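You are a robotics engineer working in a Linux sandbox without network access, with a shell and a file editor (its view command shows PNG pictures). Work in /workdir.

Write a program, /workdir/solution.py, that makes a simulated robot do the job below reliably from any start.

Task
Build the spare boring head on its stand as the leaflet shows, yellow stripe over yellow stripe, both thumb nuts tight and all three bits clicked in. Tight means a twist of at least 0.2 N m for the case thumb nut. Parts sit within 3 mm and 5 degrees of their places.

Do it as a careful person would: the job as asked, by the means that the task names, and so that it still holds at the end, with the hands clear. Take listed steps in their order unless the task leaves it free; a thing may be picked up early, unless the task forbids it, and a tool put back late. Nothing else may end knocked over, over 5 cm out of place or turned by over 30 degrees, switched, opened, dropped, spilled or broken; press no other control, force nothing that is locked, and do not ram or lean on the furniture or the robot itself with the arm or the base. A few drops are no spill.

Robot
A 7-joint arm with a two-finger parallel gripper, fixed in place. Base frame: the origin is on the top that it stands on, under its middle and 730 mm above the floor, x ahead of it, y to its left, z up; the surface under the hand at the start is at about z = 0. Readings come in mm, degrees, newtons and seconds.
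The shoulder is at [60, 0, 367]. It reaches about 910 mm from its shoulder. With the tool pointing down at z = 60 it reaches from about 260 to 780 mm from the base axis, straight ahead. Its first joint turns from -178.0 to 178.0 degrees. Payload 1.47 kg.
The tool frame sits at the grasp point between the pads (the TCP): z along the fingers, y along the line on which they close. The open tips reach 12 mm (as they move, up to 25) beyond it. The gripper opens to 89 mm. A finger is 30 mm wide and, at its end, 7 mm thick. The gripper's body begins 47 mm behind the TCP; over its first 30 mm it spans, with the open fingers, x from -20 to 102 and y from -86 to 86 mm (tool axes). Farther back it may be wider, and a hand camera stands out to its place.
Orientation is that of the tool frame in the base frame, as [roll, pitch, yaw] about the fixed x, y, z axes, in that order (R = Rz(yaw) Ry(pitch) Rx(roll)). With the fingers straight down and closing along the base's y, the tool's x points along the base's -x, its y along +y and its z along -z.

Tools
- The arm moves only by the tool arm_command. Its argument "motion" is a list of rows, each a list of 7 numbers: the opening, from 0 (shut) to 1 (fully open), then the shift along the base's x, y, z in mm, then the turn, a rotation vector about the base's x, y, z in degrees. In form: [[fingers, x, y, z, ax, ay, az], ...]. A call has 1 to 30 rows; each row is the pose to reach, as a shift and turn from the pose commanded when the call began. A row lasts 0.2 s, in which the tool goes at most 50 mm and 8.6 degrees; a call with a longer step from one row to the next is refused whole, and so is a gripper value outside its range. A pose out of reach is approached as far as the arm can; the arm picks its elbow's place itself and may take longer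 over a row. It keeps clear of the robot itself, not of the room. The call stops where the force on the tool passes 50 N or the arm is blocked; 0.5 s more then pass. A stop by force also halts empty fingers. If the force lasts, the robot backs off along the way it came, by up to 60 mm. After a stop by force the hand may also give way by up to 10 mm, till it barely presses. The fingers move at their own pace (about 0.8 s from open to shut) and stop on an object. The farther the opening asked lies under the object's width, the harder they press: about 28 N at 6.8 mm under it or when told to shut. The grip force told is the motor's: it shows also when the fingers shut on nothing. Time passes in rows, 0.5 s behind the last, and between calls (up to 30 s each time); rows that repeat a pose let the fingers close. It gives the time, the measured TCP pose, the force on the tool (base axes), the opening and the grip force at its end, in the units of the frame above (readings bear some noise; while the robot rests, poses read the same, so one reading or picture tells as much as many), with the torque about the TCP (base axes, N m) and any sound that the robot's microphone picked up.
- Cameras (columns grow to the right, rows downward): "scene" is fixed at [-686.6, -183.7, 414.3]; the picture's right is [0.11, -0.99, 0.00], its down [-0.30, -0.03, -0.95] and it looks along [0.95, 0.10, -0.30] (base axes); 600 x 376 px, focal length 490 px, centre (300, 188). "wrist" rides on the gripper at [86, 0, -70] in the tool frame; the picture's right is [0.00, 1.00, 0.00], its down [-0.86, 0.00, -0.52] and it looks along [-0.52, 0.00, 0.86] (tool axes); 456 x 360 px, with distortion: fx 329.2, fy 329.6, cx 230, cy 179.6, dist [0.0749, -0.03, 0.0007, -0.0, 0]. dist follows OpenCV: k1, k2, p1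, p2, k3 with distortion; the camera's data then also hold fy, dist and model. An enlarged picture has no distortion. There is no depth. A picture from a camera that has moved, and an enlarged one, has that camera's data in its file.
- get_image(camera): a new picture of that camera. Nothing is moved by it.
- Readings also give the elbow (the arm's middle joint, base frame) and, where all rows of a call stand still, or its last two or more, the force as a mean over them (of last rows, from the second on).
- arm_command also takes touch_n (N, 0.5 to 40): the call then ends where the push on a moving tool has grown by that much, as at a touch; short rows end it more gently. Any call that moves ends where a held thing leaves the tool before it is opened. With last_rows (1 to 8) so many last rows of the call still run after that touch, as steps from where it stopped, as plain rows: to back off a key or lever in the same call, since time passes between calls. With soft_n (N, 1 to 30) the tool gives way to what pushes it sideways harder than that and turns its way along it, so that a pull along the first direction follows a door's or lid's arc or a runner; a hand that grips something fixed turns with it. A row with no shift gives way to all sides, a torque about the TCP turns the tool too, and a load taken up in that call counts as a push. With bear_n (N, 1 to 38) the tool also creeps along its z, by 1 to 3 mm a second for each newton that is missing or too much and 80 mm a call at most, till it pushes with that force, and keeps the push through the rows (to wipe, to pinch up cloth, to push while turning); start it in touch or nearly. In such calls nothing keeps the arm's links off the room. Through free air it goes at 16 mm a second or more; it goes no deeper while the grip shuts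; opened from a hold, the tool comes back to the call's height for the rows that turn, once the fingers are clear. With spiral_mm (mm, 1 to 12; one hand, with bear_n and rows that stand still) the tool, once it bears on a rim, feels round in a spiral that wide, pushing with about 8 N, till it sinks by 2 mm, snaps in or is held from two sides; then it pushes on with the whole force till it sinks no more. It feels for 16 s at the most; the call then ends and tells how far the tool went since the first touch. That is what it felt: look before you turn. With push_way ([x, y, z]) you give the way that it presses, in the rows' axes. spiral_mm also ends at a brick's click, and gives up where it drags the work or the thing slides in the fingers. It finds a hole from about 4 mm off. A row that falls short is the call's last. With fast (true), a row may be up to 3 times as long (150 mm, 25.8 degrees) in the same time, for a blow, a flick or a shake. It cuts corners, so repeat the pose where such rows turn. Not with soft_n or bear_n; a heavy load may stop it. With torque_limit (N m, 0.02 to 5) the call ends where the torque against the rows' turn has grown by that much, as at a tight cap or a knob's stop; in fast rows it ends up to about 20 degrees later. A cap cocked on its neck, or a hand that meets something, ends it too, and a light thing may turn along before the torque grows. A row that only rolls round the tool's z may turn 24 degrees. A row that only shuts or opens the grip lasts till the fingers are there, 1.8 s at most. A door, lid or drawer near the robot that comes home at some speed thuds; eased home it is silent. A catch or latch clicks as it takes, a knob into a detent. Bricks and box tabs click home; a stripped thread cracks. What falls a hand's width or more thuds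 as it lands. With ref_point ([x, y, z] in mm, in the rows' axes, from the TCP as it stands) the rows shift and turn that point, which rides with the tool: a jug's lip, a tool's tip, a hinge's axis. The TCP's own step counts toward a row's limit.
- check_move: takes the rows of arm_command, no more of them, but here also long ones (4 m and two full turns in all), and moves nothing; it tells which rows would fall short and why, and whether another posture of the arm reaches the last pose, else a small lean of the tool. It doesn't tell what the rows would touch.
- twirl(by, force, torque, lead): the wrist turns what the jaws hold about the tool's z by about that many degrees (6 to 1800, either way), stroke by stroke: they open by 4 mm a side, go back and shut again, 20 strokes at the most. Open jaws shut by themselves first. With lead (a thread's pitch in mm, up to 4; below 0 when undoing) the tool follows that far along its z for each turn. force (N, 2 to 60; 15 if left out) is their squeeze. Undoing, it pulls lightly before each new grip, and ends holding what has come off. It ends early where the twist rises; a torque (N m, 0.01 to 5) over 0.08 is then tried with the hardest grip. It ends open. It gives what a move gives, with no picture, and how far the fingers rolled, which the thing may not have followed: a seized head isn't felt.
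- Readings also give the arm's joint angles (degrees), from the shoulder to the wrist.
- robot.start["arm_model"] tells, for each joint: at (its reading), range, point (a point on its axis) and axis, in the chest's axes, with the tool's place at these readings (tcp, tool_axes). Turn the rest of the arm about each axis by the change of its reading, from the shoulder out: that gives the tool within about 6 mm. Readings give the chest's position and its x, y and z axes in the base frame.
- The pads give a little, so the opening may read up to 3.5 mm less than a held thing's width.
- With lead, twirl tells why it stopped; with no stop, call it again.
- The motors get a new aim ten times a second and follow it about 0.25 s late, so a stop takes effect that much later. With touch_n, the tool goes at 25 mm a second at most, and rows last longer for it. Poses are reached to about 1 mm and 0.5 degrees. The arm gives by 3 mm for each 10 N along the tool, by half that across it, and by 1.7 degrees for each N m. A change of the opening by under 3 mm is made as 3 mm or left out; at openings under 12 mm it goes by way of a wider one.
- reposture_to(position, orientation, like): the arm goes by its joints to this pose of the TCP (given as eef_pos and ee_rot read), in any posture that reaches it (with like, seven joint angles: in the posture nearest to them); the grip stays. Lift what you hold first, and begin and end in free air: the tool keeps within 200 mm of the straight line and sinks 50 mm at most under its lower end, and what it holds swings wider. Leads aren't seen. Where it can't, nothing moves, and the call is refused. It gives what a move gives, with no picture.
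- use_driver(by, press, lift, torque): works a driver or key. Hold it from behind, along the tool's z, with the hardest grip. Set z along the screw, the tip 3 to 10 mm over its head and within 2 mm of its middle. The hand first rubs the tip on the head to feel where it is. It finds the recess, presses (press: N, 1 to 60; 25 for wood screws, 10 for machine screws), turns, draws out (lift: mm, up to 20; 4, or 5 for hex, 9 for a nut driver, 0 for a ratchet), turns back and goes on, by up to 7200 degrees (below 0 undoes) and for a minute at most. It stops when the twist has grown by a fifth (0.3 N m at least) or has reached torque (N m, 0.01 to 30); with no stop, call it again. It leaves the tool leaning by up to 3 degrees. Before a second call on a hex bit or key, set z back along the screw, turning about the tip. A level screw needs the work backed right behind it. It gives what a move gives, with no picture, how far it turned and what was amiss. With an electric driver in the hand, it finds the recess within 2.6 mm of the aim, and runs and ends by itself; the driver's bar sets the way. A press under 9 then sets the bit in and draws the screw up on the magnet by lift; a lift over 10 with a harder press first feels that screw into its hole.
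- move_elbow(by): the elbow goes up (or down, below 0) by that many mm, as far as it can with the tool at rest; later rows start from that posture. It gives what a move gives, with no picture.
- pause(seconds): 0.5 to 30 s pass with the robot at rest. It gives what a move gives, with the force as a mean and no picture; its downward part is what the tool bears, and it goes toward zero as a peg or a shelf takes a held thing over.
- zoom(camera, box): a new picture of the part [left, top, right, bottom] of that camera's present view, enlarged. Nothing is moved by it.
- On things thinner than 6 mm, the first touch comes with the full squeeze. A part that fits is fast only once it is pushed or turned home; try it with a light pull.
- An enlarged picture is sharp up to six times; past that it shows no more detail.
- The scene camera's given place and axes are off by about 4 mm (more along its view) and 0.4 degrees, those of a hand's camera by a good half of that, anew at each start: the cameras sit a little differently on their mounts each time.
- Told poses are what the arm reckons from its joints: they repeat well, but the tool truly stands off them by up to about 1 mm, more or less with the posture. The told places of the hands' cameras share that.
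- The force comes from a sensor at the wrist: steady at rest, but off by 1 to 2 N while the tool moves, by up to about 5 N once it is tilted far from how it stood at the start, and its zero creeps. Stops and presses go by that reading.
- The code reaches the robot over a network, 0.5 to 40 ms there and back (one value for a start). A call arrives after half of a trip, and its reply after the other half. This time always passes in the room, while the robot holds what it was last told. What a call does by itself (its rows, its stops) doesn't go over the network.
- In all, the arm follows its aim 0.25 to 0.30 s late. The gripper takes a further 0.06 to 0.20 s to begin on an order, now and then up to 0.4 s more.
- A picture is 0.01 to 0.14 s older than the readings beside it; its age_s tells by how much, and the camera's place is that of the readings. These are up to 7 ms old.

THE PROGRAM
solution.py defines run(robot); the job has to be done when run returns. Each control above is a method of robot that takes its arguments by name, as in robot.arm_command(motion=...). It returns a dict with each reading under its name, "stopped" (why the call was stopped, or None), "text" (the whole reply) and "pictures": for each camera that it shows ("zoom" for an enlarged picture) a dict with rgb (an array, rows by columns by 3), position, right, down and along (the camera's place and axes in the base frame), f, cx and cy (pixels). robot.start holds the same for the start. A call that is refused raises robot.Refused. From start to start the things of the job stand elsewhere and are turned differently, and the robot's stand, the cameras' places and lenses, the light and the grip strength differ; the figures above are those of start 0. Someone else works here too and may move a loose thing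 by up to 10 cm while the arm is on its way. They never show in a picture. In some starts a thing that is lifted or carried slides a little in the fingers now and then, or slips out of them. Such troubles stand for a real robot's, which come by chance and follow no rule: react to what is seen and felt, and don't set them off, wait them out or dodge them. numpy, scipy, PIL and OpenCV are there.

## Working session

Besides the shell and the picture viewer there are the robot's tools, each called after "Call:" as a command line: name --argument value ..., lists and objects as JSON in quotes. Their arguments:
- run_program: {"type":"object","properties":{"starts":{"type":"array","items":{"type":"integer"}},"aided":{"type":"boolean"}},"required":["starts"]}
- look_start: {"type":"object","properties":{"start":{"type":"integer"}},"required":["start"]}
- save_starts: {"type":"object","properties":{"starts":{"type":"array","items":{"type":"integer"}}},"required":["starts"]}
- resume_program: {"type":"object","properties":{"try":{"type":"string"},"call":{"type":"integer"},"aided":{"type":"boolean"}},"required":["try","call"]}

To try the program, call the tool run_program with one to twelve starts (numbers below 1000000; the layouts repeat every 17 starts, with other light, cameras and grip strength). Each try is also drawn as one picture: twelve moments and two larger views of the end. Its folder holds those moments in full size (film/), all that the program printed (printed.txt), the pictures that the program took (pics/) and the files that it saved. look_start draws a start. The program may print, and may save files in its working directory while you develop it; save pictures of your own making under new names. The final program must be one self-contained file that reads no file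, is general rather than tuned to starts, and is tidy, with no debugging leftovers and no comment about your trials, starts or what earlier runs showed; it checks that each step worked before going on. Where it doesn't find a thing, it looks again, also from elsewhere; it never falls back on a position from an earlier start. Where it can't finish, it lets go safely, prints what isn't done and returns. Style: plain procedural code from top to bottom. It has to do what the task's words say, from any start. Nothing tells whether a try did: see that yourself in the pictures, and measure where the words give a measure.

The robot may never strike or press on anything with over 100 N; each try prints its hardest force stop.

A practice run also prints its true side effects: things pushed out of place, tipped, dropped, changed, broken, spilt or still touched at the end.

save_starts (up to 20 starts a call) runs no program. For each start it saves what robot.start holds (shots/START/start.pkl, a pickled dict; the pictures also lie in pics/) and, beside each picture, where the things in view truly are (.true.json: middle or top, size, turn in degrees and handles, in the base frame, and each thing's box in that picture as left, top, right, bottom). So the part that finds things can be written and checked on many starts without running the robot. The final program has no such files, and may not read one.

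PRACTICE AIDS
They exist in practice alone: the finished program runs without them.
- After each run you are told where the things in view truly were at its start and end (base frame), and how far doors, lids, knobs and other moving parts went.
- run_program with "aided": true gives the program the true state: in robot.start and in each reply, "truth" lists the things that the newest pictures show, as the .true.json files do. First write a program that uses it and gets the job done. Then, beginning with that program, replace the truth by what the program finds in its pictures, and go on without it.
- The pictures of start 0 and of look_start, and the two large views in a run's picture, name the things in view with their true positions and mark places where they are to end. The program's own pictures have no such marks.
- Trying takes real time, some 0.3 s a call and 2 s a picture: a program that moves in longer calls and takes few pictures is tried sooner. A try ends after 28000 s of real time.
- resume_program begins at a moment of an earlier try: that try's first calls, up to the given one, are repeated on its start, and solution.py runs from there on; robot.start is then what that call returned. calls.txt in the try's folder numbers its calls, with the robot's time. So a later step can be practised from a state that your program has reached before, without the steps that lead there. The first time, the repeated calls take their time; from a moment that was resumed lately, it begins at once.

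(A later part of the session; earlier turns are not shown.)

```bash
cd /workdir && cat src/e_room.py src/i_parts.py
```

```text
# ---------------------------------------------------------------- finding the large things

MAP_STEP = 4.0
MAP_LINE = np.arange(-900.0, 900.0, MAP_STEP)


def map_points(height):
    x, y = np.meshgrid(MAP_LINE + 200.0, MAP_LINE)
    return np.stack([x, y, np.full_like(x, height)], -1)


def level_map(views, height, things=()):
    """What the views show at a height, past these things, as seen from above: colours, and where there are any."""
    points, solids = map_points(height), ROBOT_BODY + [solid for item in things for solid in solids_of(item)[:3]]
    rgb, steepest = np.zeros(points.shape, np.float32), np.zeros(points.shape[:2])
    for view in views:
        place, axes = camera_of(view)
        rays = unit(points - place)
        merit = shows(view, points) * (-rays[..., 2] + 0.3 * (rays @ axes[2]))
        better = merit > steepest
        better[better] = ~hidden_by(solids, points[better], place)
        rgb[better] = sample(cv2.blur(view["rgb"], (4, 4)), project(view, points))[better]
        steepest[better] = merit[better]
    return rgb, steepest > 0


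def best_places(evidence, allowed, patches, turns, count):
    """Scores, positions and turns at which a pattern of (x, y, length, width, weight) patches fits a map best."""
    found, pivot = [], (len(MAP_LINE) / 2.0,) * 2
    for yaw in turns:
        warp = cv2.getRotationMatrix2D(pivot, float(yaw), 1.0)
        turned = cv2.warpAffine(evidence.astype(np.float32), warp, evidence.shape, borderMode=cv2.BORDER_REPLICATE)
        score = 100.0 * cv2.warpAffine(allowed.astype(np.float32), warp, evidence.shape, flags=cv2.INTER_NEAREST)
        for x, y, length, width, weight in patches:
            mean = cv2.blur(turned, (2 * int(length / MAP_STEP / 2) + 1, 2 * int(width / MAP_STEP / 2) + 1))
            score = score + weight * np.roll(mean, (-round(y / MAP_STEP), -round(x / MAP_STEP)), (0, 1))
        for _ in range(count):
            row, column = np.unravel_index(score.argmax(), score.shape)
            cell = cv2.invertAffineTransform(warp) @ [column, row, 1.0]
            found.append((score[row, column], np.r_[cell * MAP_STEP + MAP_LINE[0] + [200.0, 0.0], 0.0], yaw))
            score[max(row - 3, 0):row + 4, max(column - 3, 0):column + 4] = -np.inf
    places = []
    for score, pos, yaw in sorted(found, key=lambda place: -place[0]):
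        if len(places) < count and all(np.linalg.norm(pos - p) > 10 or abs(wrap(yaw - y)) > 8 for _, p, y in places):
            places.append((score, pos, yaw))
    return places


def slab_patches(length, width):
    """Inside counts for, a band all round against."""
    inner, outer = length * width, (length + 40) * (width + 40)
    return [(0, 0, length, width, 1 + inner / (outer - inner)), (0, 0, length + 40, width + 40, -outer / (outer - inner))]


FLAT = (8, 8, 0, 0, 0, 4)
MOUNT_SLACK = (2.0, 2.0, 3.0, 0.35, 0.35, 0.35)


def settle(slab, views, calibrate=False):
    """Slides and turns a large thing onto its edges, from a rough guess. To calibrate, each view finds it on its own,
    and the camera's mount is set so that they agree."""
    views = [view for view in views if shows(view, middle(slab))[0]]
    groups = [[view] for view in views] if calibrate and views else [views]
    found = max(([search(dict(slab, rot=about_z(angle) @ slab["rot"]), group, 16.0) for group in groups]
                 for angle in np.arange(-7.5, 8, 1.5)), key=lambda items: sum(item["match"] for item in items))
    if len(found) == 1:
        return fit(found[0], views, FLAT, 3.0)
    pixels = [project(view, middle(item)) for view, item in zip(views, found)]

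    def misses(guess):
        W["mount error"] = guess[2:]
        centre = middle(slab) + np.r_[guess[:2], 0.0]
        return np.r_[np.ravel([project(view, centre) - pixel for view, pixel in zip(views, pixels)]), guess[2:] / MOUNT_SLACK]

    guess = optimize.least_squares(misses, np.zeros(8), loss="soft_l1").x
    W["mount error"] = guess[2:]
    slab = dict(found[0], pos=slab["pos"] + np.r_[guess[:2], 0.0])
    for reach in (3.0, 2.0):
        slab = fit(slab, views, FLAT, reach, mount_slack=MOUNT_SLACK)
    return slab


def find_stand(views):
    """Finds the stand by its blue plate and tells by its holes which way round it is. This also calibrates the camera."""
    rgb, seen = level_map(views, 10.0)
    near = seen & (np.linalg.norm(map_points(0.0) - [300.0, 0.0, 0.0], axis=-1) < 330)
    W["bench tint"] = np.zeros(2)
    W["bench tint"] = np.array([np.median(tint[near]) for tint in tints(rgb)[1:]])
    _, red, yellow = tints(rgb)
    blue = np.where(seen, np.clip((-red - yellow - 0.08) / 0.1, 0, 1), 0.2)
    ways = []
    for _, pos, yaw in best_places(blue, seen, slab_patches(200, 120), range(0, 180, 3), 3):
        for half in (0, 180):
            W["mount error"] = np.zeros(6)
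            ways.append((settle(thing("stand", pos, about_z(yaw + half)), views, True), W["mount error"]))
    stand, W["mount error"] = max(ways, key=lambda way: way[0]["match"])
    return stand if stand["match"] > 0.5 else None


def find_leaflet(views):
    """Finds the leaflet behind the stand by the white margin along its foot. Its frame: the middle of the foot,
    y to the front."""
    rgb, seen = level_map(views, 0.0)
    local = (map_points(0.0) - W["stand"]["pos"]) @ W["stand"]["rot"]
    behind = seen & (local[..., 1] < -80) & (local[..., 1] > -340) & (np.abs(local[..., 0]) < 260)
    bright = tints(rgb)[0]
    bright = np.clip(bright, *np.percentile(bright[behind], [25, 90]))
    patches = [(0, -8, 410, 10, 1.0), (0, 8, 410, 10, -1.0), (0, -60, 410, 100, 0.3), (0, 40, 410, 60, -0.3),
               (-232, -8, 36, 10, -0.2), (232, -8, 36, 10, -0.2), (-192, -8, 36, 10, 0.2), (192, -8, 36, 10, 0.2)]
    places = best_places(bright, behind, patches, bearing_of(W["stand"]["rot"][:, 0]) + np.arange(-30, 31), 4)
    leaflet = max((settle(thing("leaflet", pos, about_z(yaw)), views) for _, pos, yaw in places), key=lambda item: item["match"])
    return leaflet if leaflet["match"] > 0.5 else None


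def find_walls(views):
    """Finds the bench's edges, square to the stand, and takes a wall to stand at each unless floor or table shows."""
    rgb, seen = level_map(views, 0.0, W["things"])
    colours = np.stack(tints(rgb), -1) * [0.15, 1.0, 1.0]
    colours[ndimage.binary_dilation(~seen, iterations=2)] = np.nan
    origin, out = W["stand"]["pos"], np.arange(-900.0, 900.0, 2.0)
    W["walls"], W["bench"] = [], []
    for axis in (0, 1):
        normal, lengthwise = W["stand"]["rot"][:, axis], W["stand"]["rot"][:, 1 - axis]
        grid = origin + out[:, None, None] * normal + np.linspace(-0.45, 0.45, 90)[:, None] * BENCH[1 - axis] * lengthwise
        cells = (grid[..., :2] - [200.0, 0.0] - MAP_LINE[0]) / MAP_STEP
        strips = np.ma.masked_invalid(sample(colours, cells, False))
        strips[np.any((cells < 0) | (cells > len(MAP_LINE) - 1), axis=-1)] = np.ma.masked
        changes = np.roll(strips, -4, axis=0) - np.roll(strips, 4, axis=0)
        sizes = np.linalg.norm(np.ma.median(changes, axis=1).filled(0.0), axis=1)
        sizes = ndimage.uniform_filter1d(np.tanh(sizes / 0.08) * np.clip(changes[..., 0].count(axis=1) / 20, 0, 1), 7)
        span = int(BENCH[axis] / 2)
        low = np.argmax((sizes + np.roll(sizes, -span)) * (out < -200) * (out + BENCH[axis] > 200))
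        for side, row in ((-1, low), (1, low + span)):
            edge = side * (out[row] + normal @ origin)
            W["bench"].append((side * normal, edge))
            beyond = strips[np.clip(row + side * np.arange(8, 70), 0, len(out) - 1)]
            no_wall = np.ma.mean((beyond[..., 1] > 0.025) | (beyond[..., 2] < 0.0)) if beyond.count() > 600 else 0.0
            if no_wall < 0.3 and edge - side * normal @ COLUMN > 200:
                W["walls"].append(box(side * normal * (edge + 2996.0), W["stand"]["rot"], [3000.0] * 3))


def on_bench(points, margin=0.0):
    return np.all([points @ normal < edge - margin for normal, edge in W["bench"]], axis=0)


def find_slab(kind, views):
    """Finds a wooden holder by its colour, or the case by its yellow stripe."""
    length, width, top, _ = SLABS[kind]
    rgb, seen = level_map(views, top, [item for item in W["things"] if item["kind"] not in [kind, *SHAPES]])
    _, red, yellow = tints(rgb)
    seen &= on_bench(map_points(0.0), 5.0)
    if kind == "case":
        colour = seen * (yellow > 0.6) * (red < 0.3) * 1.0
        patches = [(0, 20, 52, 6, 1.0), (0, 4, 150, 20, -1.0), (-56, 20, 40, 6, -0.5), (56, 20, 40, 6, -0.5)]
    else:
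        colour = np.where(seen, (red > 0.1) & (yellow > 0.12) & (yellow < 0.65), 0.2)
        patches = slab_patches(length + 4, width + 4)
    places = best_places(colour, seen, patches, range(0, 360 if kind == "case" else 180, 3), 6)
    slab = max((settle(thing(kind, pos, about_z(yaw)), views) for _, pos, yaw in places), key=lambda item: item["match"])
    return slab if slab["match"] > 0.45 else None


# ---------------------------------------------------------------- finding the parts

COLOURS = {"bronze": lambda bright, red, yellow: (red > 0.29) & (red < 0.52) & (yellow > 0.4),
           "brass": lambda bright, red, yellow: (red > 0.08) & (red < 0.3) & (yellow > 0.55),
           "orange": lambda bright, red, yellow: (red > 0.46) & (yellow > 0.2),
           "red": lambda bright, red, yellow: (red > 0.17) & (yellow < 0.2),
           "black": lambda bright, red, yellow: (bright < -0.65) & (np.abs(red) < 0.2),
           "cream": lambda bright, red, yellow: (bright > -0.55) & (np.abs(red) < 0.15) & (yellow < 0.25),
           "steel": lambda bright, red, yellow: (np.abs(red) < 0.12) & (np.abs(yellow) < 0.2)}


def colour_match(item, views):
    """How well the views show a part's colour where it should be, from 0 to 1."""
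    shape = SHAPES[item["kind"]]
    colour, low, high, radius = shape["paint"]
    spots = np.vstack([ring(radius, height, 24)[0] for height in (low, high)]
                      + [ring(np.interp(height, *shape["outside"].T), height, 24)[0]
                         for height in np.linspace(low + 1, high - 1, 4) if high > low])
    right = []
    for view in views:
        eye = camera_of(view)[0]
        points = item["pos"] + spots[unhidden(shape, spots, (eye - item["pos"]) @ item["rot"])] @ item["rot"].T
        if len(points):
            nearby = np.array([[0, 0], [1, 1], [1, -1], [-1, 1], [-1, -1]]) * 0.7 / pixel_size(view, points[0])
            bright, red, yellow = tints(sample(view["rgb"], project(view, points) + nearby[:, None]))
            around = project(view, middle(item) + np.vstack([ring(r, 0.0, 20)[0] for r in (20, 26, 32)]))
            bright -= np.median(tints(sample(view["rgb"], np.clip(around, 0, np.array(view["open"].shape[::-1]) - 1)))[0])
            seen = shows(view, points) & ~hidden_by(item.get("behind", []), points, eye)
            right += list(COLOURS[colour](bright, red, yellow).any(axis=0)[seen])
    return min(np.mean(right) / (0.3 if colour == "red" else 0.6), 1.0) if len(right) > 8 else 0.75


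def large_solids():
    return ROBOT_BODY + [solid for item in W["things"] if item["kind"] not in SHAPES for solid in solids_of(item)[:3]]


def busy_spots(views, cells):
    """The cells round which the views show corners, each with its best views and the solids that may hide it."""
    solids, sizes, amounts = large_solids(), [], []
    for view in (coarser(view, cells.mean(axis=0)) for view in views):
        seen = shows(view, cells) & ~hidden_by(solids, cells + 6 * UP, view["place"])
        sizes.append(np.where(seen, np.linalg.norm(cells - view["place"], axis=1) / view["f"], np.inf))
        ways = np.array([cv2.blur(np.clip(way / 20 - 1, 0, 1, dtype=np.float32), (41, 41)) for way in edge_maps(view)])
        corners = np.minimum(ways[:4], ways[4:]).max(axis=0)
        amounts.append(sample(corners, project(view, cells)) - np.percentile(corners, 35))
    spots = []
    for cell, size, amount in zip(cells, np.transpose(sizes), np.transpose(amounts)):
        best = [k for k in np.argsort(size)[:4] if np.isfinite(size[k])]
        if len(best) >= min(len(views), 2) and np.median(amount[best]) > 0.045:
            spots.append((cell, [views[k] for k in best], [solid for solid in solids if gap_to(solid, cell) < 100]))
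    return spots


def tops_under(spot, margin):
    """The heights of the tops on which a part within margin of a spot could rest, with what they belong to."""
    tops = [(0.0, "bench")]
    for item in W["things"]:
        for solid in solids_of(item)[:3:2] if item["kind"] in SLABS else []:
            gap = gap_to(dict(solid, half=solid["half"] * [1, 1, 100]), spot)
            if gap < margin:
                tops = (tops if gap > -margin else []) + [(solid["centre"][2] + solid["half"][2], item["kind"])]
    return tops


def guesses(kind, spot, tilts, yaw_step):
    """All the ways in which a part could rest at a spot with these tilts, and how odd each would be."""
    shape = SHAPES[kind]
    for top, owner in tops_under(spot, 12.0):
        for tilt in tilts:
            odd = 0.06 * (top > 0) + 0.02 * (tilt > 0) + 0.04 * (tilt not in shape["rests"])
            for yaw in [0] if tilt % 180 == 0 else np.arange(0, 180 if (kind, tilt) == ("pin", 90) else 360, yaw_step):
                yield dict(resting(kind, tilt, yaw, np.r_[spot[:2], top]), odd=odd, sunk=False)
        if 0 in tilts and owner in shape.get("sunk", {}):
            yield dict(resting(kind, 0, 0, np.r_[spot[:2], shape["sunk"][owner]]), odd=0.0, sunk=True)


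def refit(item, views, reach=2.0):
    """Fits a resting part: an upright one can only slide, any other can also turn and tip."""
    if abs(item["rot"][2, 2]) > 0.999:
        return fit(item, views, (4, 4, 0.3, 0, 0, 0), reach)
    return fit(item, views, (4, 4, 1.5, 4, 4, 10), reach)


def overlap(item, other):
    """How deep the axis of a part lies in another thing."""
    spine = np.array([along(item, share * SHAPES[item["kind"]]["length"]) for share in np.linspace(0.1, 0.9, 9)])
    return -min(gap_to(solid, spine).min() for solid in solids_of(other))


def candidates_for(kind, spots, tilts):
    """The likeliest places of a kind of part, each fitted and with its match."""
    rough = [(search(dict(guess, behind=solids), views[:3], 12.0), views) for spot, views, solids in spots
             for guess in guesses(kind, spot, tilts, 15 if len(spots) > 12 else 8)]
    rough = sorted(rough, key=lambda pair: pair[0]["odd"] - pair[0]["match"])[:120]
    found = []
    for score, item, views in sorted(((item["match"] * colour_match(item, views), item, views) for item, views in rough),
                                     key=lambda triple: triple[1]["odd"] - triple[0]):
        near = [np.linalg.norm(middle(item) - middle(other)) < 12 for other in found]
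        if score > 0.18 and sum(near) < 4 and len(found) < 8 + 4 * missing(kind):
            item = refit(item, views)
            score = (item["match"] + 1.3 * search(item, views, 1.5)["match"]) / 2 / SHAPES[kind].get("whole", 1.0)
            found.append(dict(item, match=score * colour_match(item, views) - item["odd"]))
    return found


def missing(kind):
    return SHAPES[kind]["count"] - sum(item["kind"] == kind for item in W["things"])


def find_parts(views, cells, limits):
    """Adds to the known things those missing parts that the views show in the cells. It tries them upright, then
    lying, then leaning; limits are the matches that it is content with after each of these."""
    spots, candidates = busy_spots(views, cells) if views and len(cells) else [], []
    for stage, enough in zip(("upright", "lying", "leaning"), limits):
        for kind, shape in SHAPES.items():
            tilts = [tilt for tilt in shape["rests"] if (tilt % 180 == 0) == (stage == "upright")]
            if missing(kind):
                candidates += candidates_for(kind, spots, [22.0, 45.0, 66.0] if stage == "leaning" else tilts)
        for item in sorted(candidates, key=lambda item: (0.25 - item["match"]) * len(sketch(item["kind"], 45)[0]) ** 0.3):
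            others = [other for other in W["things"] if other["kind"] in SHAPES or not item["sunk"]]
            if item["match"] > enough and missing(item["kind"]) and all(overlap(item, other) < -2.0 for other in others):
                W["things"].append(item)
                spots = [spot for spot in spots if np.linalg.norm((spot[0] - middle(item))[:2]) > 16]


def loose_parts():
    return [item for item in W["things"] if item["kind"] in SHAPES and "seat" not in item]


def forget(*items):
    W["things"] = [other for other in W["things"] if not any(other is item for item in items)]


def inspect(spot):
    """Looks closely at a spot for whatever part is missing. Tells whether it saw the spot."""
    views = close_looks(spot, 55.0)
    known = list(W["things"])
    find_parts(views, bench_cells(spot, 33.0), (0.7, 0.7, 0.42))
    for item in W["things"][len(known):]:
        item["sure"] = True
    return bool(views)


def take_stock(views, cells):
    """Finds the missing parts in these views and takes a close look at each find that is not plain."""
    for _ in range(6):
        find_parts(views, cells, (0.5, 0.42, 0.36))
        unsure = [item for item in loose_parts() if not item.get("sure") and (item["odd"] > 0 or item["match"] < 0.56)]
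        for item in unsure:
            forget(item)
            if not inspect(middle(item)):
                W["things"].append(dict(item, sure=True))
            cells = cells[np.linalg.norm((cells - middle(item))[:, :2], axis=1) > 24]
        if not unsure:
            break
```

```bash
cd /workdir && ls runs/031_start27 | head -80 | tr '\n' ' '; echo; grep -v '      \.' runs/031_start27/log.txt | cut -c1-220 | tail -90
```

```text
calls.txt film film.png hold_193.pkl hold_231.pkl hold_265.pkl hold_295.pkl hold_314.pkl hold_353.pkl hold_460.pkl hold_498.pkl hold_519.pkl hold_541.pkl log.txt pics printed.txt solution.py state_181.pkl state_215.pkl state_282.pkl state_301.pkl state_358.pkl state_467.pkl state_506.pkl state_528.pkl state_550.pkl v0193_hold.jpg v0215_height.jpg v0231_hold.jpg v0265_hold.jpg v0282_height.jpg v0295_hold.jpg v0301_height.jpg v0314_hold.jpg v0353_hold.jpg v0358_height.jpg v0460_hold.jpg v0467_height.jpg v0498_hold.jpg v0506_height.jpg v0519_hold.jpg v0528_height.jpg v0541_hold.jpg v0550_height.jpg 
[215 216s]  plan ('pin', array([ 580.5, -323.5,   14. ]), 0, array([ 0., 23., -4.,  6.]), True, np.float64(4.5))
[219 221s]   look (np.float64(0.88), array([-0.3,  0. , -0. ]), 'true-est [-0.2 -0.5  0. ] tilt 0 vs 0.0')
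[228 234s]   take True
[231 237s]   hold True 0.78 fit-nom [ 0.1 -0.  -0.1] 0.2 NOM true-est [-0.4 -0.3  0. ] tilt 0 vs 0.2 FIT true-est [-0.5 -0.2  0.1] tilt 0 vs 0.1
[232 238s]   carry True
[240 247s]   work_down False
[246 261s]   put_aside [464.1  -3.5  12. ]
[251 266s]   inspect True
[251 266s]   look_for True
[251 266s]  plan ('pin', array([464.5,  -3.5,  14.4]), 0, array([ 0., 23., -4.,  6.]), True, np.float64(4.5))
[254 270s]   look (np.float64(0.9), array([-0.4, -0.2, -0. ]), 'true-est [-0.1 -0.3 -0.3] tilt 0 vs 0.0')
[263 283s]   take True
[265 285s]   hold True 0.76 fit-nom [ 0.1 -0.   0.1] 0.1 NOM true-est [-0.5 -0.2 -0.4] tilt 1 vs 0.1 FIT true-est [-0.5 -0.1 -0.5] tilt 1 vs 0.2
[266 286s]   carry True
[275 302s]     wobbled to 45.3
[276 308s]     wobbled to 42.6
[276 308s]   work_down True
[282 314s]   height -0.1 0.8 SEAT true-est [-0.3 -0.3 -0. ] tilt 0 vs 0.0
[282 314s] FILLED pin
[282 314s] STATE 2 bush real 260
[282 314s]  plan ('bush', array([ 633.2, -111.7,    9. ]), 0, array([ 0. , 15.5,  0. ,  4.5]), True, np.float64(4.4))
[286 319s]   look (np.float64(0.88), array([-0.1,  0.2, -0.1]), 'true-est [-0.1 -0.5  0.1] tilt 0 vs 0.0')
[292 329s]   take True
[295 332s]   hold True 0.78 fit-nom [-0.   0.  -0.4] 0.3 NOM true-est [-0.3 -0.2 -0.1] tilt 0 vs 0.0 FIT true-est [-0.3 -0.3  0.3] tilt 0 vs 0.3
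[296 333s]   carry True
[297 336s]   work_down True
[301 339s]   height 0.2 0.87 SEAT true-est [-0.4 -0.4 -0. ] tilt 0 vs 0.0
[301 339s] FILLED bush
[301 339s] STATE 3 bush real 277
[301 339s]  plan ('bush', array([ 561.7, -358.8,    8.9]), 0, array([ 0. , 15.5, -4. ,  4.5]), True, np.float64(5.7))
[305 344s]   look (np.float64(0.85), array([-0.4,  0.3, -0.1]), 'true-est [-0.3 -0.5  0.2] tilt 0 vs 0.0')
[311 354s]   take True
[314 357s]   hold True 0.72 fit-nom [-0.  -0.   0.3] 0.9 NOM true-est [-1.  -0.  -0.1] tilt 0 vs 0.1 FIT true-est [-0.8 -0.  -0.4] tilt 0 vs 0.9
[318 361s]   carry True
[326 369s]   work_down False
[333 385s]   put_aside [462.7  -2.5  12. ]
[338 390s]   inspect True
[338 390s]   look_for True
[338 390s]  plan ('bush', array([462.1,  -2.9,   9.2]), 0, array([ 0. , 15.5, -4. ,  4.5]), True, np.float64(5.7))
[341 394s]   look (np.float64(0.9), array([-0.3,  0.2, -0.1]), 'true-est [ 0.2 -0.4 -0.2] tilt 0 vs 0.0')
[350 407s]   take True
[353 411s]   hold True 0.75 fit-nom [ 0.1  0.1 -0.6] 0.9 NOM true-est [ 0.4 -0.2  0.3] tilt 1 vs 0.2 FIT true-est [ 0.4 -0.3  0.9] tilt 1 vs 0.7
[354 412s]   carry True
[355 415s]   work_down True
[358 417s]   height -0.4 0.92 SEAT true-est [-0.3 -0.5 -0. ] tilt 0 vs 0.0
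[358 417s] FILLED bush
[358 417s] STATE 4 bush real 337
[445 500s]   inspect True
[445 500s]   look_for True
[445 500s]  plan ('bush', array([ 475.8, -316.4,   20. ]), 6, array([ 0. , 15.5,  0. ,  4.5]), True, np.float64(5.8))
[448 506s]   look (np.float64(0.87), array([ 0.3, -0.1, -1.8]), 'true-est [-0.1 -0.5  0.9] tilt 0 vs 0.2')
[457 519s]   take True
[460 521s]   hold True 0.83 fit-nom [0.1 0.1 0.1] 1.1 NOM true-est [ 0.1 -0.1  0.7] tilt 0 vs 0.2 FIT true-est [ 0.2 -0.2  0.5] tilt 0 vs 1.3
[463 525s]   carry True
[464 527s]   work_down True
[467 529s]   height -0.6 0.8 SEAT true-est [-0.3 -0.3 -0. ] tilt 0 vs 0.0
[467 529s] FILLED bush
[467 529s] STATE 5 drive spindle real 429
[467 529s]  plan ('drive spindle', array([ 805. , -117.5,   34. ]), 0, array([15. , 50.5,  0. , 10.2]), True, np.float64(7.5))
[471 537s]   look (np.float64(0.91), array([ 0.1, -0.1,  0. ]), 'true-est [-0.2 -0.4 -0. ] tilt 0 vs 0.0')
[483 554s]   inspect True
[483 554s]   look_for True
[483 554s]   take False
[483 554s]  plan ('drive spindle', array([ 806.5, -119.4,   34.2]), 0, array([15. , 50.5,  0. , 10.2]), True, np.float64(7.5))
[486 561s]   look (np.float64(0.93), array([-0. ,  0.5,  0. ]), 'true-est [-0.4 -0.1 -0.2] tilt 0 vs 0.0')
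[495 574s]   take True
[498 578s]   hold True 0.85 fit-nom [ 0.   0.  -0.6] 0.1 NOM true-est [-0.2  0.4 -0.3] tilt 0 vs 0.2 FIT true-est [-0.2  0.3  0.3] tilt 0 vs 0.2
[502 582s]   carry True
[503 586s]   work_down True
[506 588s]   height -1.9 0.81 SEAT true-est [ 0.6 -0.4 -1. ] tilt 0 vs 0.0
[506 588s] FILLED drive spindle
[506 588s] STATE 6 side spindle real 476
[506 588s]  plan ('side spindle', array([ 632.6, -384.4,   29.4]), 0, array([ 0., 48.,  0., 10.]), True, np.float64(3.9))
[510 593s]   look (np.float64(0.79), array([-0.3,  0. , -0.1]), 'true-est [-0.3 -0.6  0.7] tilt 0 vs 0.0')
[516 603s]   take True
[519 606s]   hold True 0.64 fit-nom [ 0.2  0.1 -0.7] 0.3 NOM true-est [ 0.1 -0.9  0.1] tilt 1 vs 0.1 FIT true-est [ 0.1 -0.9  0.7] tilt 1 vs 0.3
[523 610s]   carry True
[524 613s]   work_down True
[528 617s]   height -1.6 0.81 SEAT true-est [-0.3 -0.5 -0.5] tilt 0 vs 0.0
[528 617s] FILLED side spindle
[528 617s] STATE 7 side spindle real 499
[528 617s]  plan ('side spindle', array([ 353.7, -375.5,   29.6]), 0, array([ 0., 48.,  0., 10.]), True, np.float64(3.9))
[532 621s]   look (np.float64(0.79), array([-0.2,  0.1, -0.1]), 'true-est [-0.6 -0.6  0.5] tilt 0 vs 0.0')
[539 632s]   take True
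[541 633s]   hold True 0.66 fit-nom [ 0.1 -0.  -0. ] 0.1 NOM true-est [-0.2 -0.6 -0.2] tilt 1 vs 0.1 FIT true-est [-0.2 -0.5 -0.2] tilt 1 vs 0.3
[545 638s]   carry True
[546 642s]   work_down True
[550 646s]   height -2.1 0.86 SEAT true-est [ 0.7 -0.3 -0.5] tilt 0 vs 0.0
[550 646s] FILLED side spindle
[550 646s] STATE end real 521
```

```bash
cd /workdir && awk -F'[][ ]' '($2>=228 && $2<=241) || ($2>=264 && $2<=282) || ($2>=312 && $2<=327) || ($2>=468 && $2<=480)' runs/031_start27/log.txt | cut -c1-200
```

```text
[228 233s]      . arm  [583.4, -325.1, 91.8] F [-0.1  0.2  0.1] Mz -0.01 w 8.1
[228 234s]   take True
[229 234s]      . rep  [582.8, -325.8, 184.2] F [0.4 0.3 0.1] Mz 0.02 w 8.1 q [-31  37  -1  90   1  53  -3] dq 0
[230 235s]      . rep  [353.5, -243.9, 128.0] F [ 0.3  0.1 -0.3] Mz 0.0 w 8.1 q [-40   7   0 148   0  25 -70] dq 1
[231 237s]   hold True 0.78 fit-nom [ 0.1 -0.  -0.1] 0.2 NOM true-est [-0.4 -0.3  0. ] tilt 0 vs 0.2 FIT true-est [-0.5 -0.2  0.1] tilt 0 vs 0.1
[232 237s]      . arm  [353.2, -244.0, 101.2] F [ 0.2 -0.2  0.1] Mz 0.0 w 8.1
[232 238s]   carry True
[233 238s]      . arm {'touch_n': 4.0} [353.4, -243.9, 96.9] F [-0.3  0.1  0.6] Mz 0.01 w 8.1 touch
[234 240s]      . arm {'touch_n': 4.0} [353.4, -243.9, 96.8] F [-0.1  0.2  0.6] Mz 0.01 w 8.1 touch
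[235 241s]      . arm {'touch_n': 4.0} [353.4, -243.9, 96.8] F [-0.2  0.1  0.5] Mz 0.01 w 8.1 touch
[236 242s]      . arm {'touch_n': 4.0} [353.4, -243.9, 96.8] F [-0.3  0.   0.3] Mz 0.01 w 8.1 touch
[237 243s]      . arm {'touch_n': 4.0} [353.4, -243.9, 96.8] F [-0.1  0.1  0.5] Mz 0.01 w 8.1 touch
[238 244s]      . arm {'touch_n': 4.0} [353.4, -243.9, 96.8] F [-0.1  0.1  0.4] Mz 0.0 w 8.1 touch
[239 245s]      . arm {'touch_n': 4.0} [353.4, -243.9, 96.8] F [-0.3 -0.1  0.7] Mz 0.01 w 8.1 touch
[240 246s]      . arm {'touch_n': 4.0} [353.4, -243.7, 96.5] F [ 0.5 -0.1 -1.4] Mz 0.01 w 8.1 touch
[240 247s]   work_down False
[241 247s]      . arm  [353.1, -243.7, 137.0] F [-0.2 -0.2 -0.2] Mz 0.0 w 8.1
[264 283s]      . rep  [353.6, -244.0, 128.9] F [0.2 0.  0.1] Mz 0.01 w 8.1 q [-38   7  -2 148   1  25 -70] dq 2
[265 285s]   hold True 0.76 fit-nom [ 0.1 -0.   0.1] 0.1 NOM true-est [-0.5 -0.2 -0.4] tilt 1 vs 0.1 FIT true-est [-0.5 -0.1 -0.5] tilt 1 vs 0.2
[266 285s]      . arm  [353.5, -243.8, 101.0] F [ 0.2 -0.1  0. ] Mz 0.01 w 8.1
[266 286s]   carry True
[267 286s]      . arm {'touch_n': 4.0} [353.7, -243.9, 97.2] F [-0.2  0.7  0.4] Mz 0.01 w 8.1 touch
[268 288s]      . arm {'touch_n': 4.0} [353.6, -243.9, 97.0] F [-0.4  0.2  0.2] Mz 0.0 w 8.1 touch
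[269 289s]      . arm {'touch_n': 4.0} [353.9, -244.0, 94.8] F [ 0.2 -0.3 -0.9] Mz 0.01 w 8.1 touch
[270 290s]      . arm {'touch_n': 4.0} [353.8, -244.2, 93.9] F [ 0.2  0.  -1.1] Mz 0.01 w 8.1 touch
[271 291s]      . arm {'touch_n': 4.0} [354.0, -243.9, 93.3] F [ 0.3 -0.4 -1.3] Mz 0.0 w 8.1 touch
[272 292s]      . arm {'touch_n': 4.0} [354.0, -243.9, 93.3] F [0.1 0.  0.3] Mz 0.0 w 8.1 touch
[273 293s]      . arm {'touch_n': 4.0} [354.0, -243.9, 93.3] F [ 0.  -0.1  0.4] Mz 0.0 w 8.1 touch
[274 294s]      . arm {'touch_n': 4.0} [354.0, -243.9, 93.2] F [0.  0.  0.4] Mz 0.0 w 8.1 touch
[275 295s]      . arm {'bear_n': 13.0} [353.9, -243.6, 87.7] F [-1.   1.2 11.1] Mz 0.01 w 8.1
[275 302s]     wobbled to 45.3
[276 302s]      . arm {'bear_n': 13.0} [353.4, -243.9, 85.1] F [-1.6  1.5 13.1] Mz 0.0 w 8.1
[276 308s]     wobbled to 42.6
[276 308s]   work_down True
[277 308s]      . arm  [353.4, -243.9, 85.1] F [-0.3 -0.6  3.9] Mz 0.01 w 8.1
[278 309s]      . arm  [353.5, -243.9, 85.1] F [ 2.6 -0.3 -0.6] Mz 0.01 w 8.1
[279 310s]      . arm  [353.6, -244.0, 85.1] F [ 0.4 -0.1  0.5] Mz 0.01 w 8.1
[280 312s]      . arm  [353.6, -243.9, 85.0] F [0.1 0.3 0.1] Mz 0.01 w 14.0
[281 313s]      . arm  [353.5, -243.7, 129.1] F [0.  0.2 0.2] Mz 0.01 w 14.0
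[282 314s]   height -0.1 0.8 SEAT true-est [-0.3 -0.3 -0. ] tilt 0 vs 0.0
[282 314s] FILLED pin
[282 314s] STATE 2 bush real 260
[282 314s]  plan ('bush', array([ 633.2, -111.7,    9. ]), 0, array([ 0. , 15.5,  0. ,  4.5]), True, np.float64(4.4))
[312 354s]      . rep  [428.1, -254.6, 196.5] F [-0.1 -0.1  0.2] Mz 0.01 w 18.4 q [-36   7   2 132   0  41 -35] dq 2
[313 356s]      . rep  [427.6, -255.0, 120.6] F [-0.2  0.  -0.3] Mz 0.01 w 18.4 q [-36  18   1 134   0  29 -35] dq 1
[314 357s]   hold True 0.72 fit-nom [-0.  -0.   0.3] 0.9 NOM true-est [-1.  -0.  -0.1] tilt 0 vs 0.1 FIT true-est [-0.8 -0.  -0.4] tilt 0 vs 0.9
[315 357s]      . arm  [427.6, -254.3, 94.1] F [-0.4  0.2  0. ] Mz 0.0 w 18.4
[316 358s]      . arm  [427.6, -254.3, 94.3] F [-0.2  0.1  0.1] Mz 0.0 w 18.4
[317 359s]      . arm  [428.9, -254.5, 95.3] F [-0.1  0.  -0.1] Mz 0.0 w 18.4
[318 360s]      . arm  [427.5, -254.6, 94.0] F [ 0.3  0.2 -0.3] Mz 0.01 w 18.4
[318 361s]   carry True
[319 361s]      . arm {'touch_n': 4.0} [428.3, -254.9, 90.6] F [-0.2 -0.5  0.5] Mz 0.0 w 18.4 touch
[320 362s]      . arm {'touch_n': 4.0} [428.3, -254.9, 90.6] F [ 0.  -0.1  0.4] Mz 0.0 w 18.4 touch
[321 363s]      . arm {'touch_n': 4.0} [428.3, -254.9, 90.6] F [-0.1 -0.4  0.7] Mz 0.01 w 18.4 touch
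[322 364s]      . arm {'touch_n': 4.0} [428.3, -254.9, 90.6] F [-0.3 -0.2  0.6] Mz 0.0 w 18.4 touch
[323 365s]      . arm {'touch_n': 4.0} [428.3, -254.9, 90.5] F [ 0.  -0.2  0.5] Mz 0.01 w 18.4 touch
[324 366s]      . arm {'touch_n': 4.0} [428.3, -254.9, 90.5] F [ 0.  -0.2  0.6] Mz 0.0 w 18.4 touch
[325 367s]      . arm {'touch_n': 4.0} [428.3, -254.9, 90.5] F [ 0.1 -0.3  0.7] Mz 0.0 w 18.4 touch
[326 368s]      . arm {'touch_n': 4.0} [428.3, -254.9, 90.5] F [ 0.  -0.4  0.5] Mz 0.0 w 18.4 touch
[326 369s]   work_down False
[327 369s]      . arm  [428.1, -255.5, 130.6] F [-0.3 -0.4 -0.1] Mz 0.0 w 18.4
[468 529s]      . arm  [376.5, -254.8, 127.0] F [0.  0.  0.3] Mz 0.0 w 24.8
[469 533s]      . rep  [376.0, -253.8, 197.7] F [-0.1  0.2  0.4] Mz 0.01 w 24.8 q [-37   0  -2 140   0  40 -23] dq 0
[470 534s]      . rep  [791.7, -99.6, 132.6] F [-0.3  0.   0.3] Mz 0.03 w 24.8 q [ -4  62  -2  56 -13  52  55] dq 1
[471 537s]   look (np.float64(0.91), array([ 0.1, -0.1,  0. ]), 'true-est [-0.2 -0.4 -0. ] tilt 0 vs 0.0')
[472 537s]      . arm  [791.5, -99.9, 132.8] F [-0.1  0.   0.2] Mz 0.01 w 24.8
[473 538s]      . arm {'touch_n': 6.0} [802.5, -113.8, 67.7] F [-0.1  0.  -0. ] Mz 0.01 w 24.8
[474 541s]      . arm {'touch_n': 3.0} [803.1, -114.7, 65.1] F [-0.  -0.2  0.2] Mz 0.02 w 24.8
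[475 543s]      . arm  [803.1, -114.7, 65.1] F [-0.1 -0.2  0.4] Mz 0.02 w 14.7
[476 544s]      . arm  [802.4, -114.8, 86.8] F [ 0.1  0.1 -0.9] Mz 0.01 w 14.7
[477 546s]      . arm  [802.3, -114.4, 114.3] F [ 0.1 -0.2  0.2] Mz 0.01 w 0.0 stopped in row 3: the held thing left the tool; the commanded pose is now the measured one
[478 547s]      . arm  [802.5, -114.3, 114.5] F [-0.  0. -0.] Mz 0.01 w 88.8
[479 549s]      . rep  [722.9, -77.4, 241.1] F [ 0.2  0.1 -0. ] Mz 0.0 w 88.8 q [ -2  36  -3  84 -13  51  56] dq 1
[480 550s]      . rep  [789.8, -113.1, 163.5] F [-0.4  0.1 -0.1] Mz 0.03 w 88.8 q [-9 50  1 78 -6 30 10] dq 1
```

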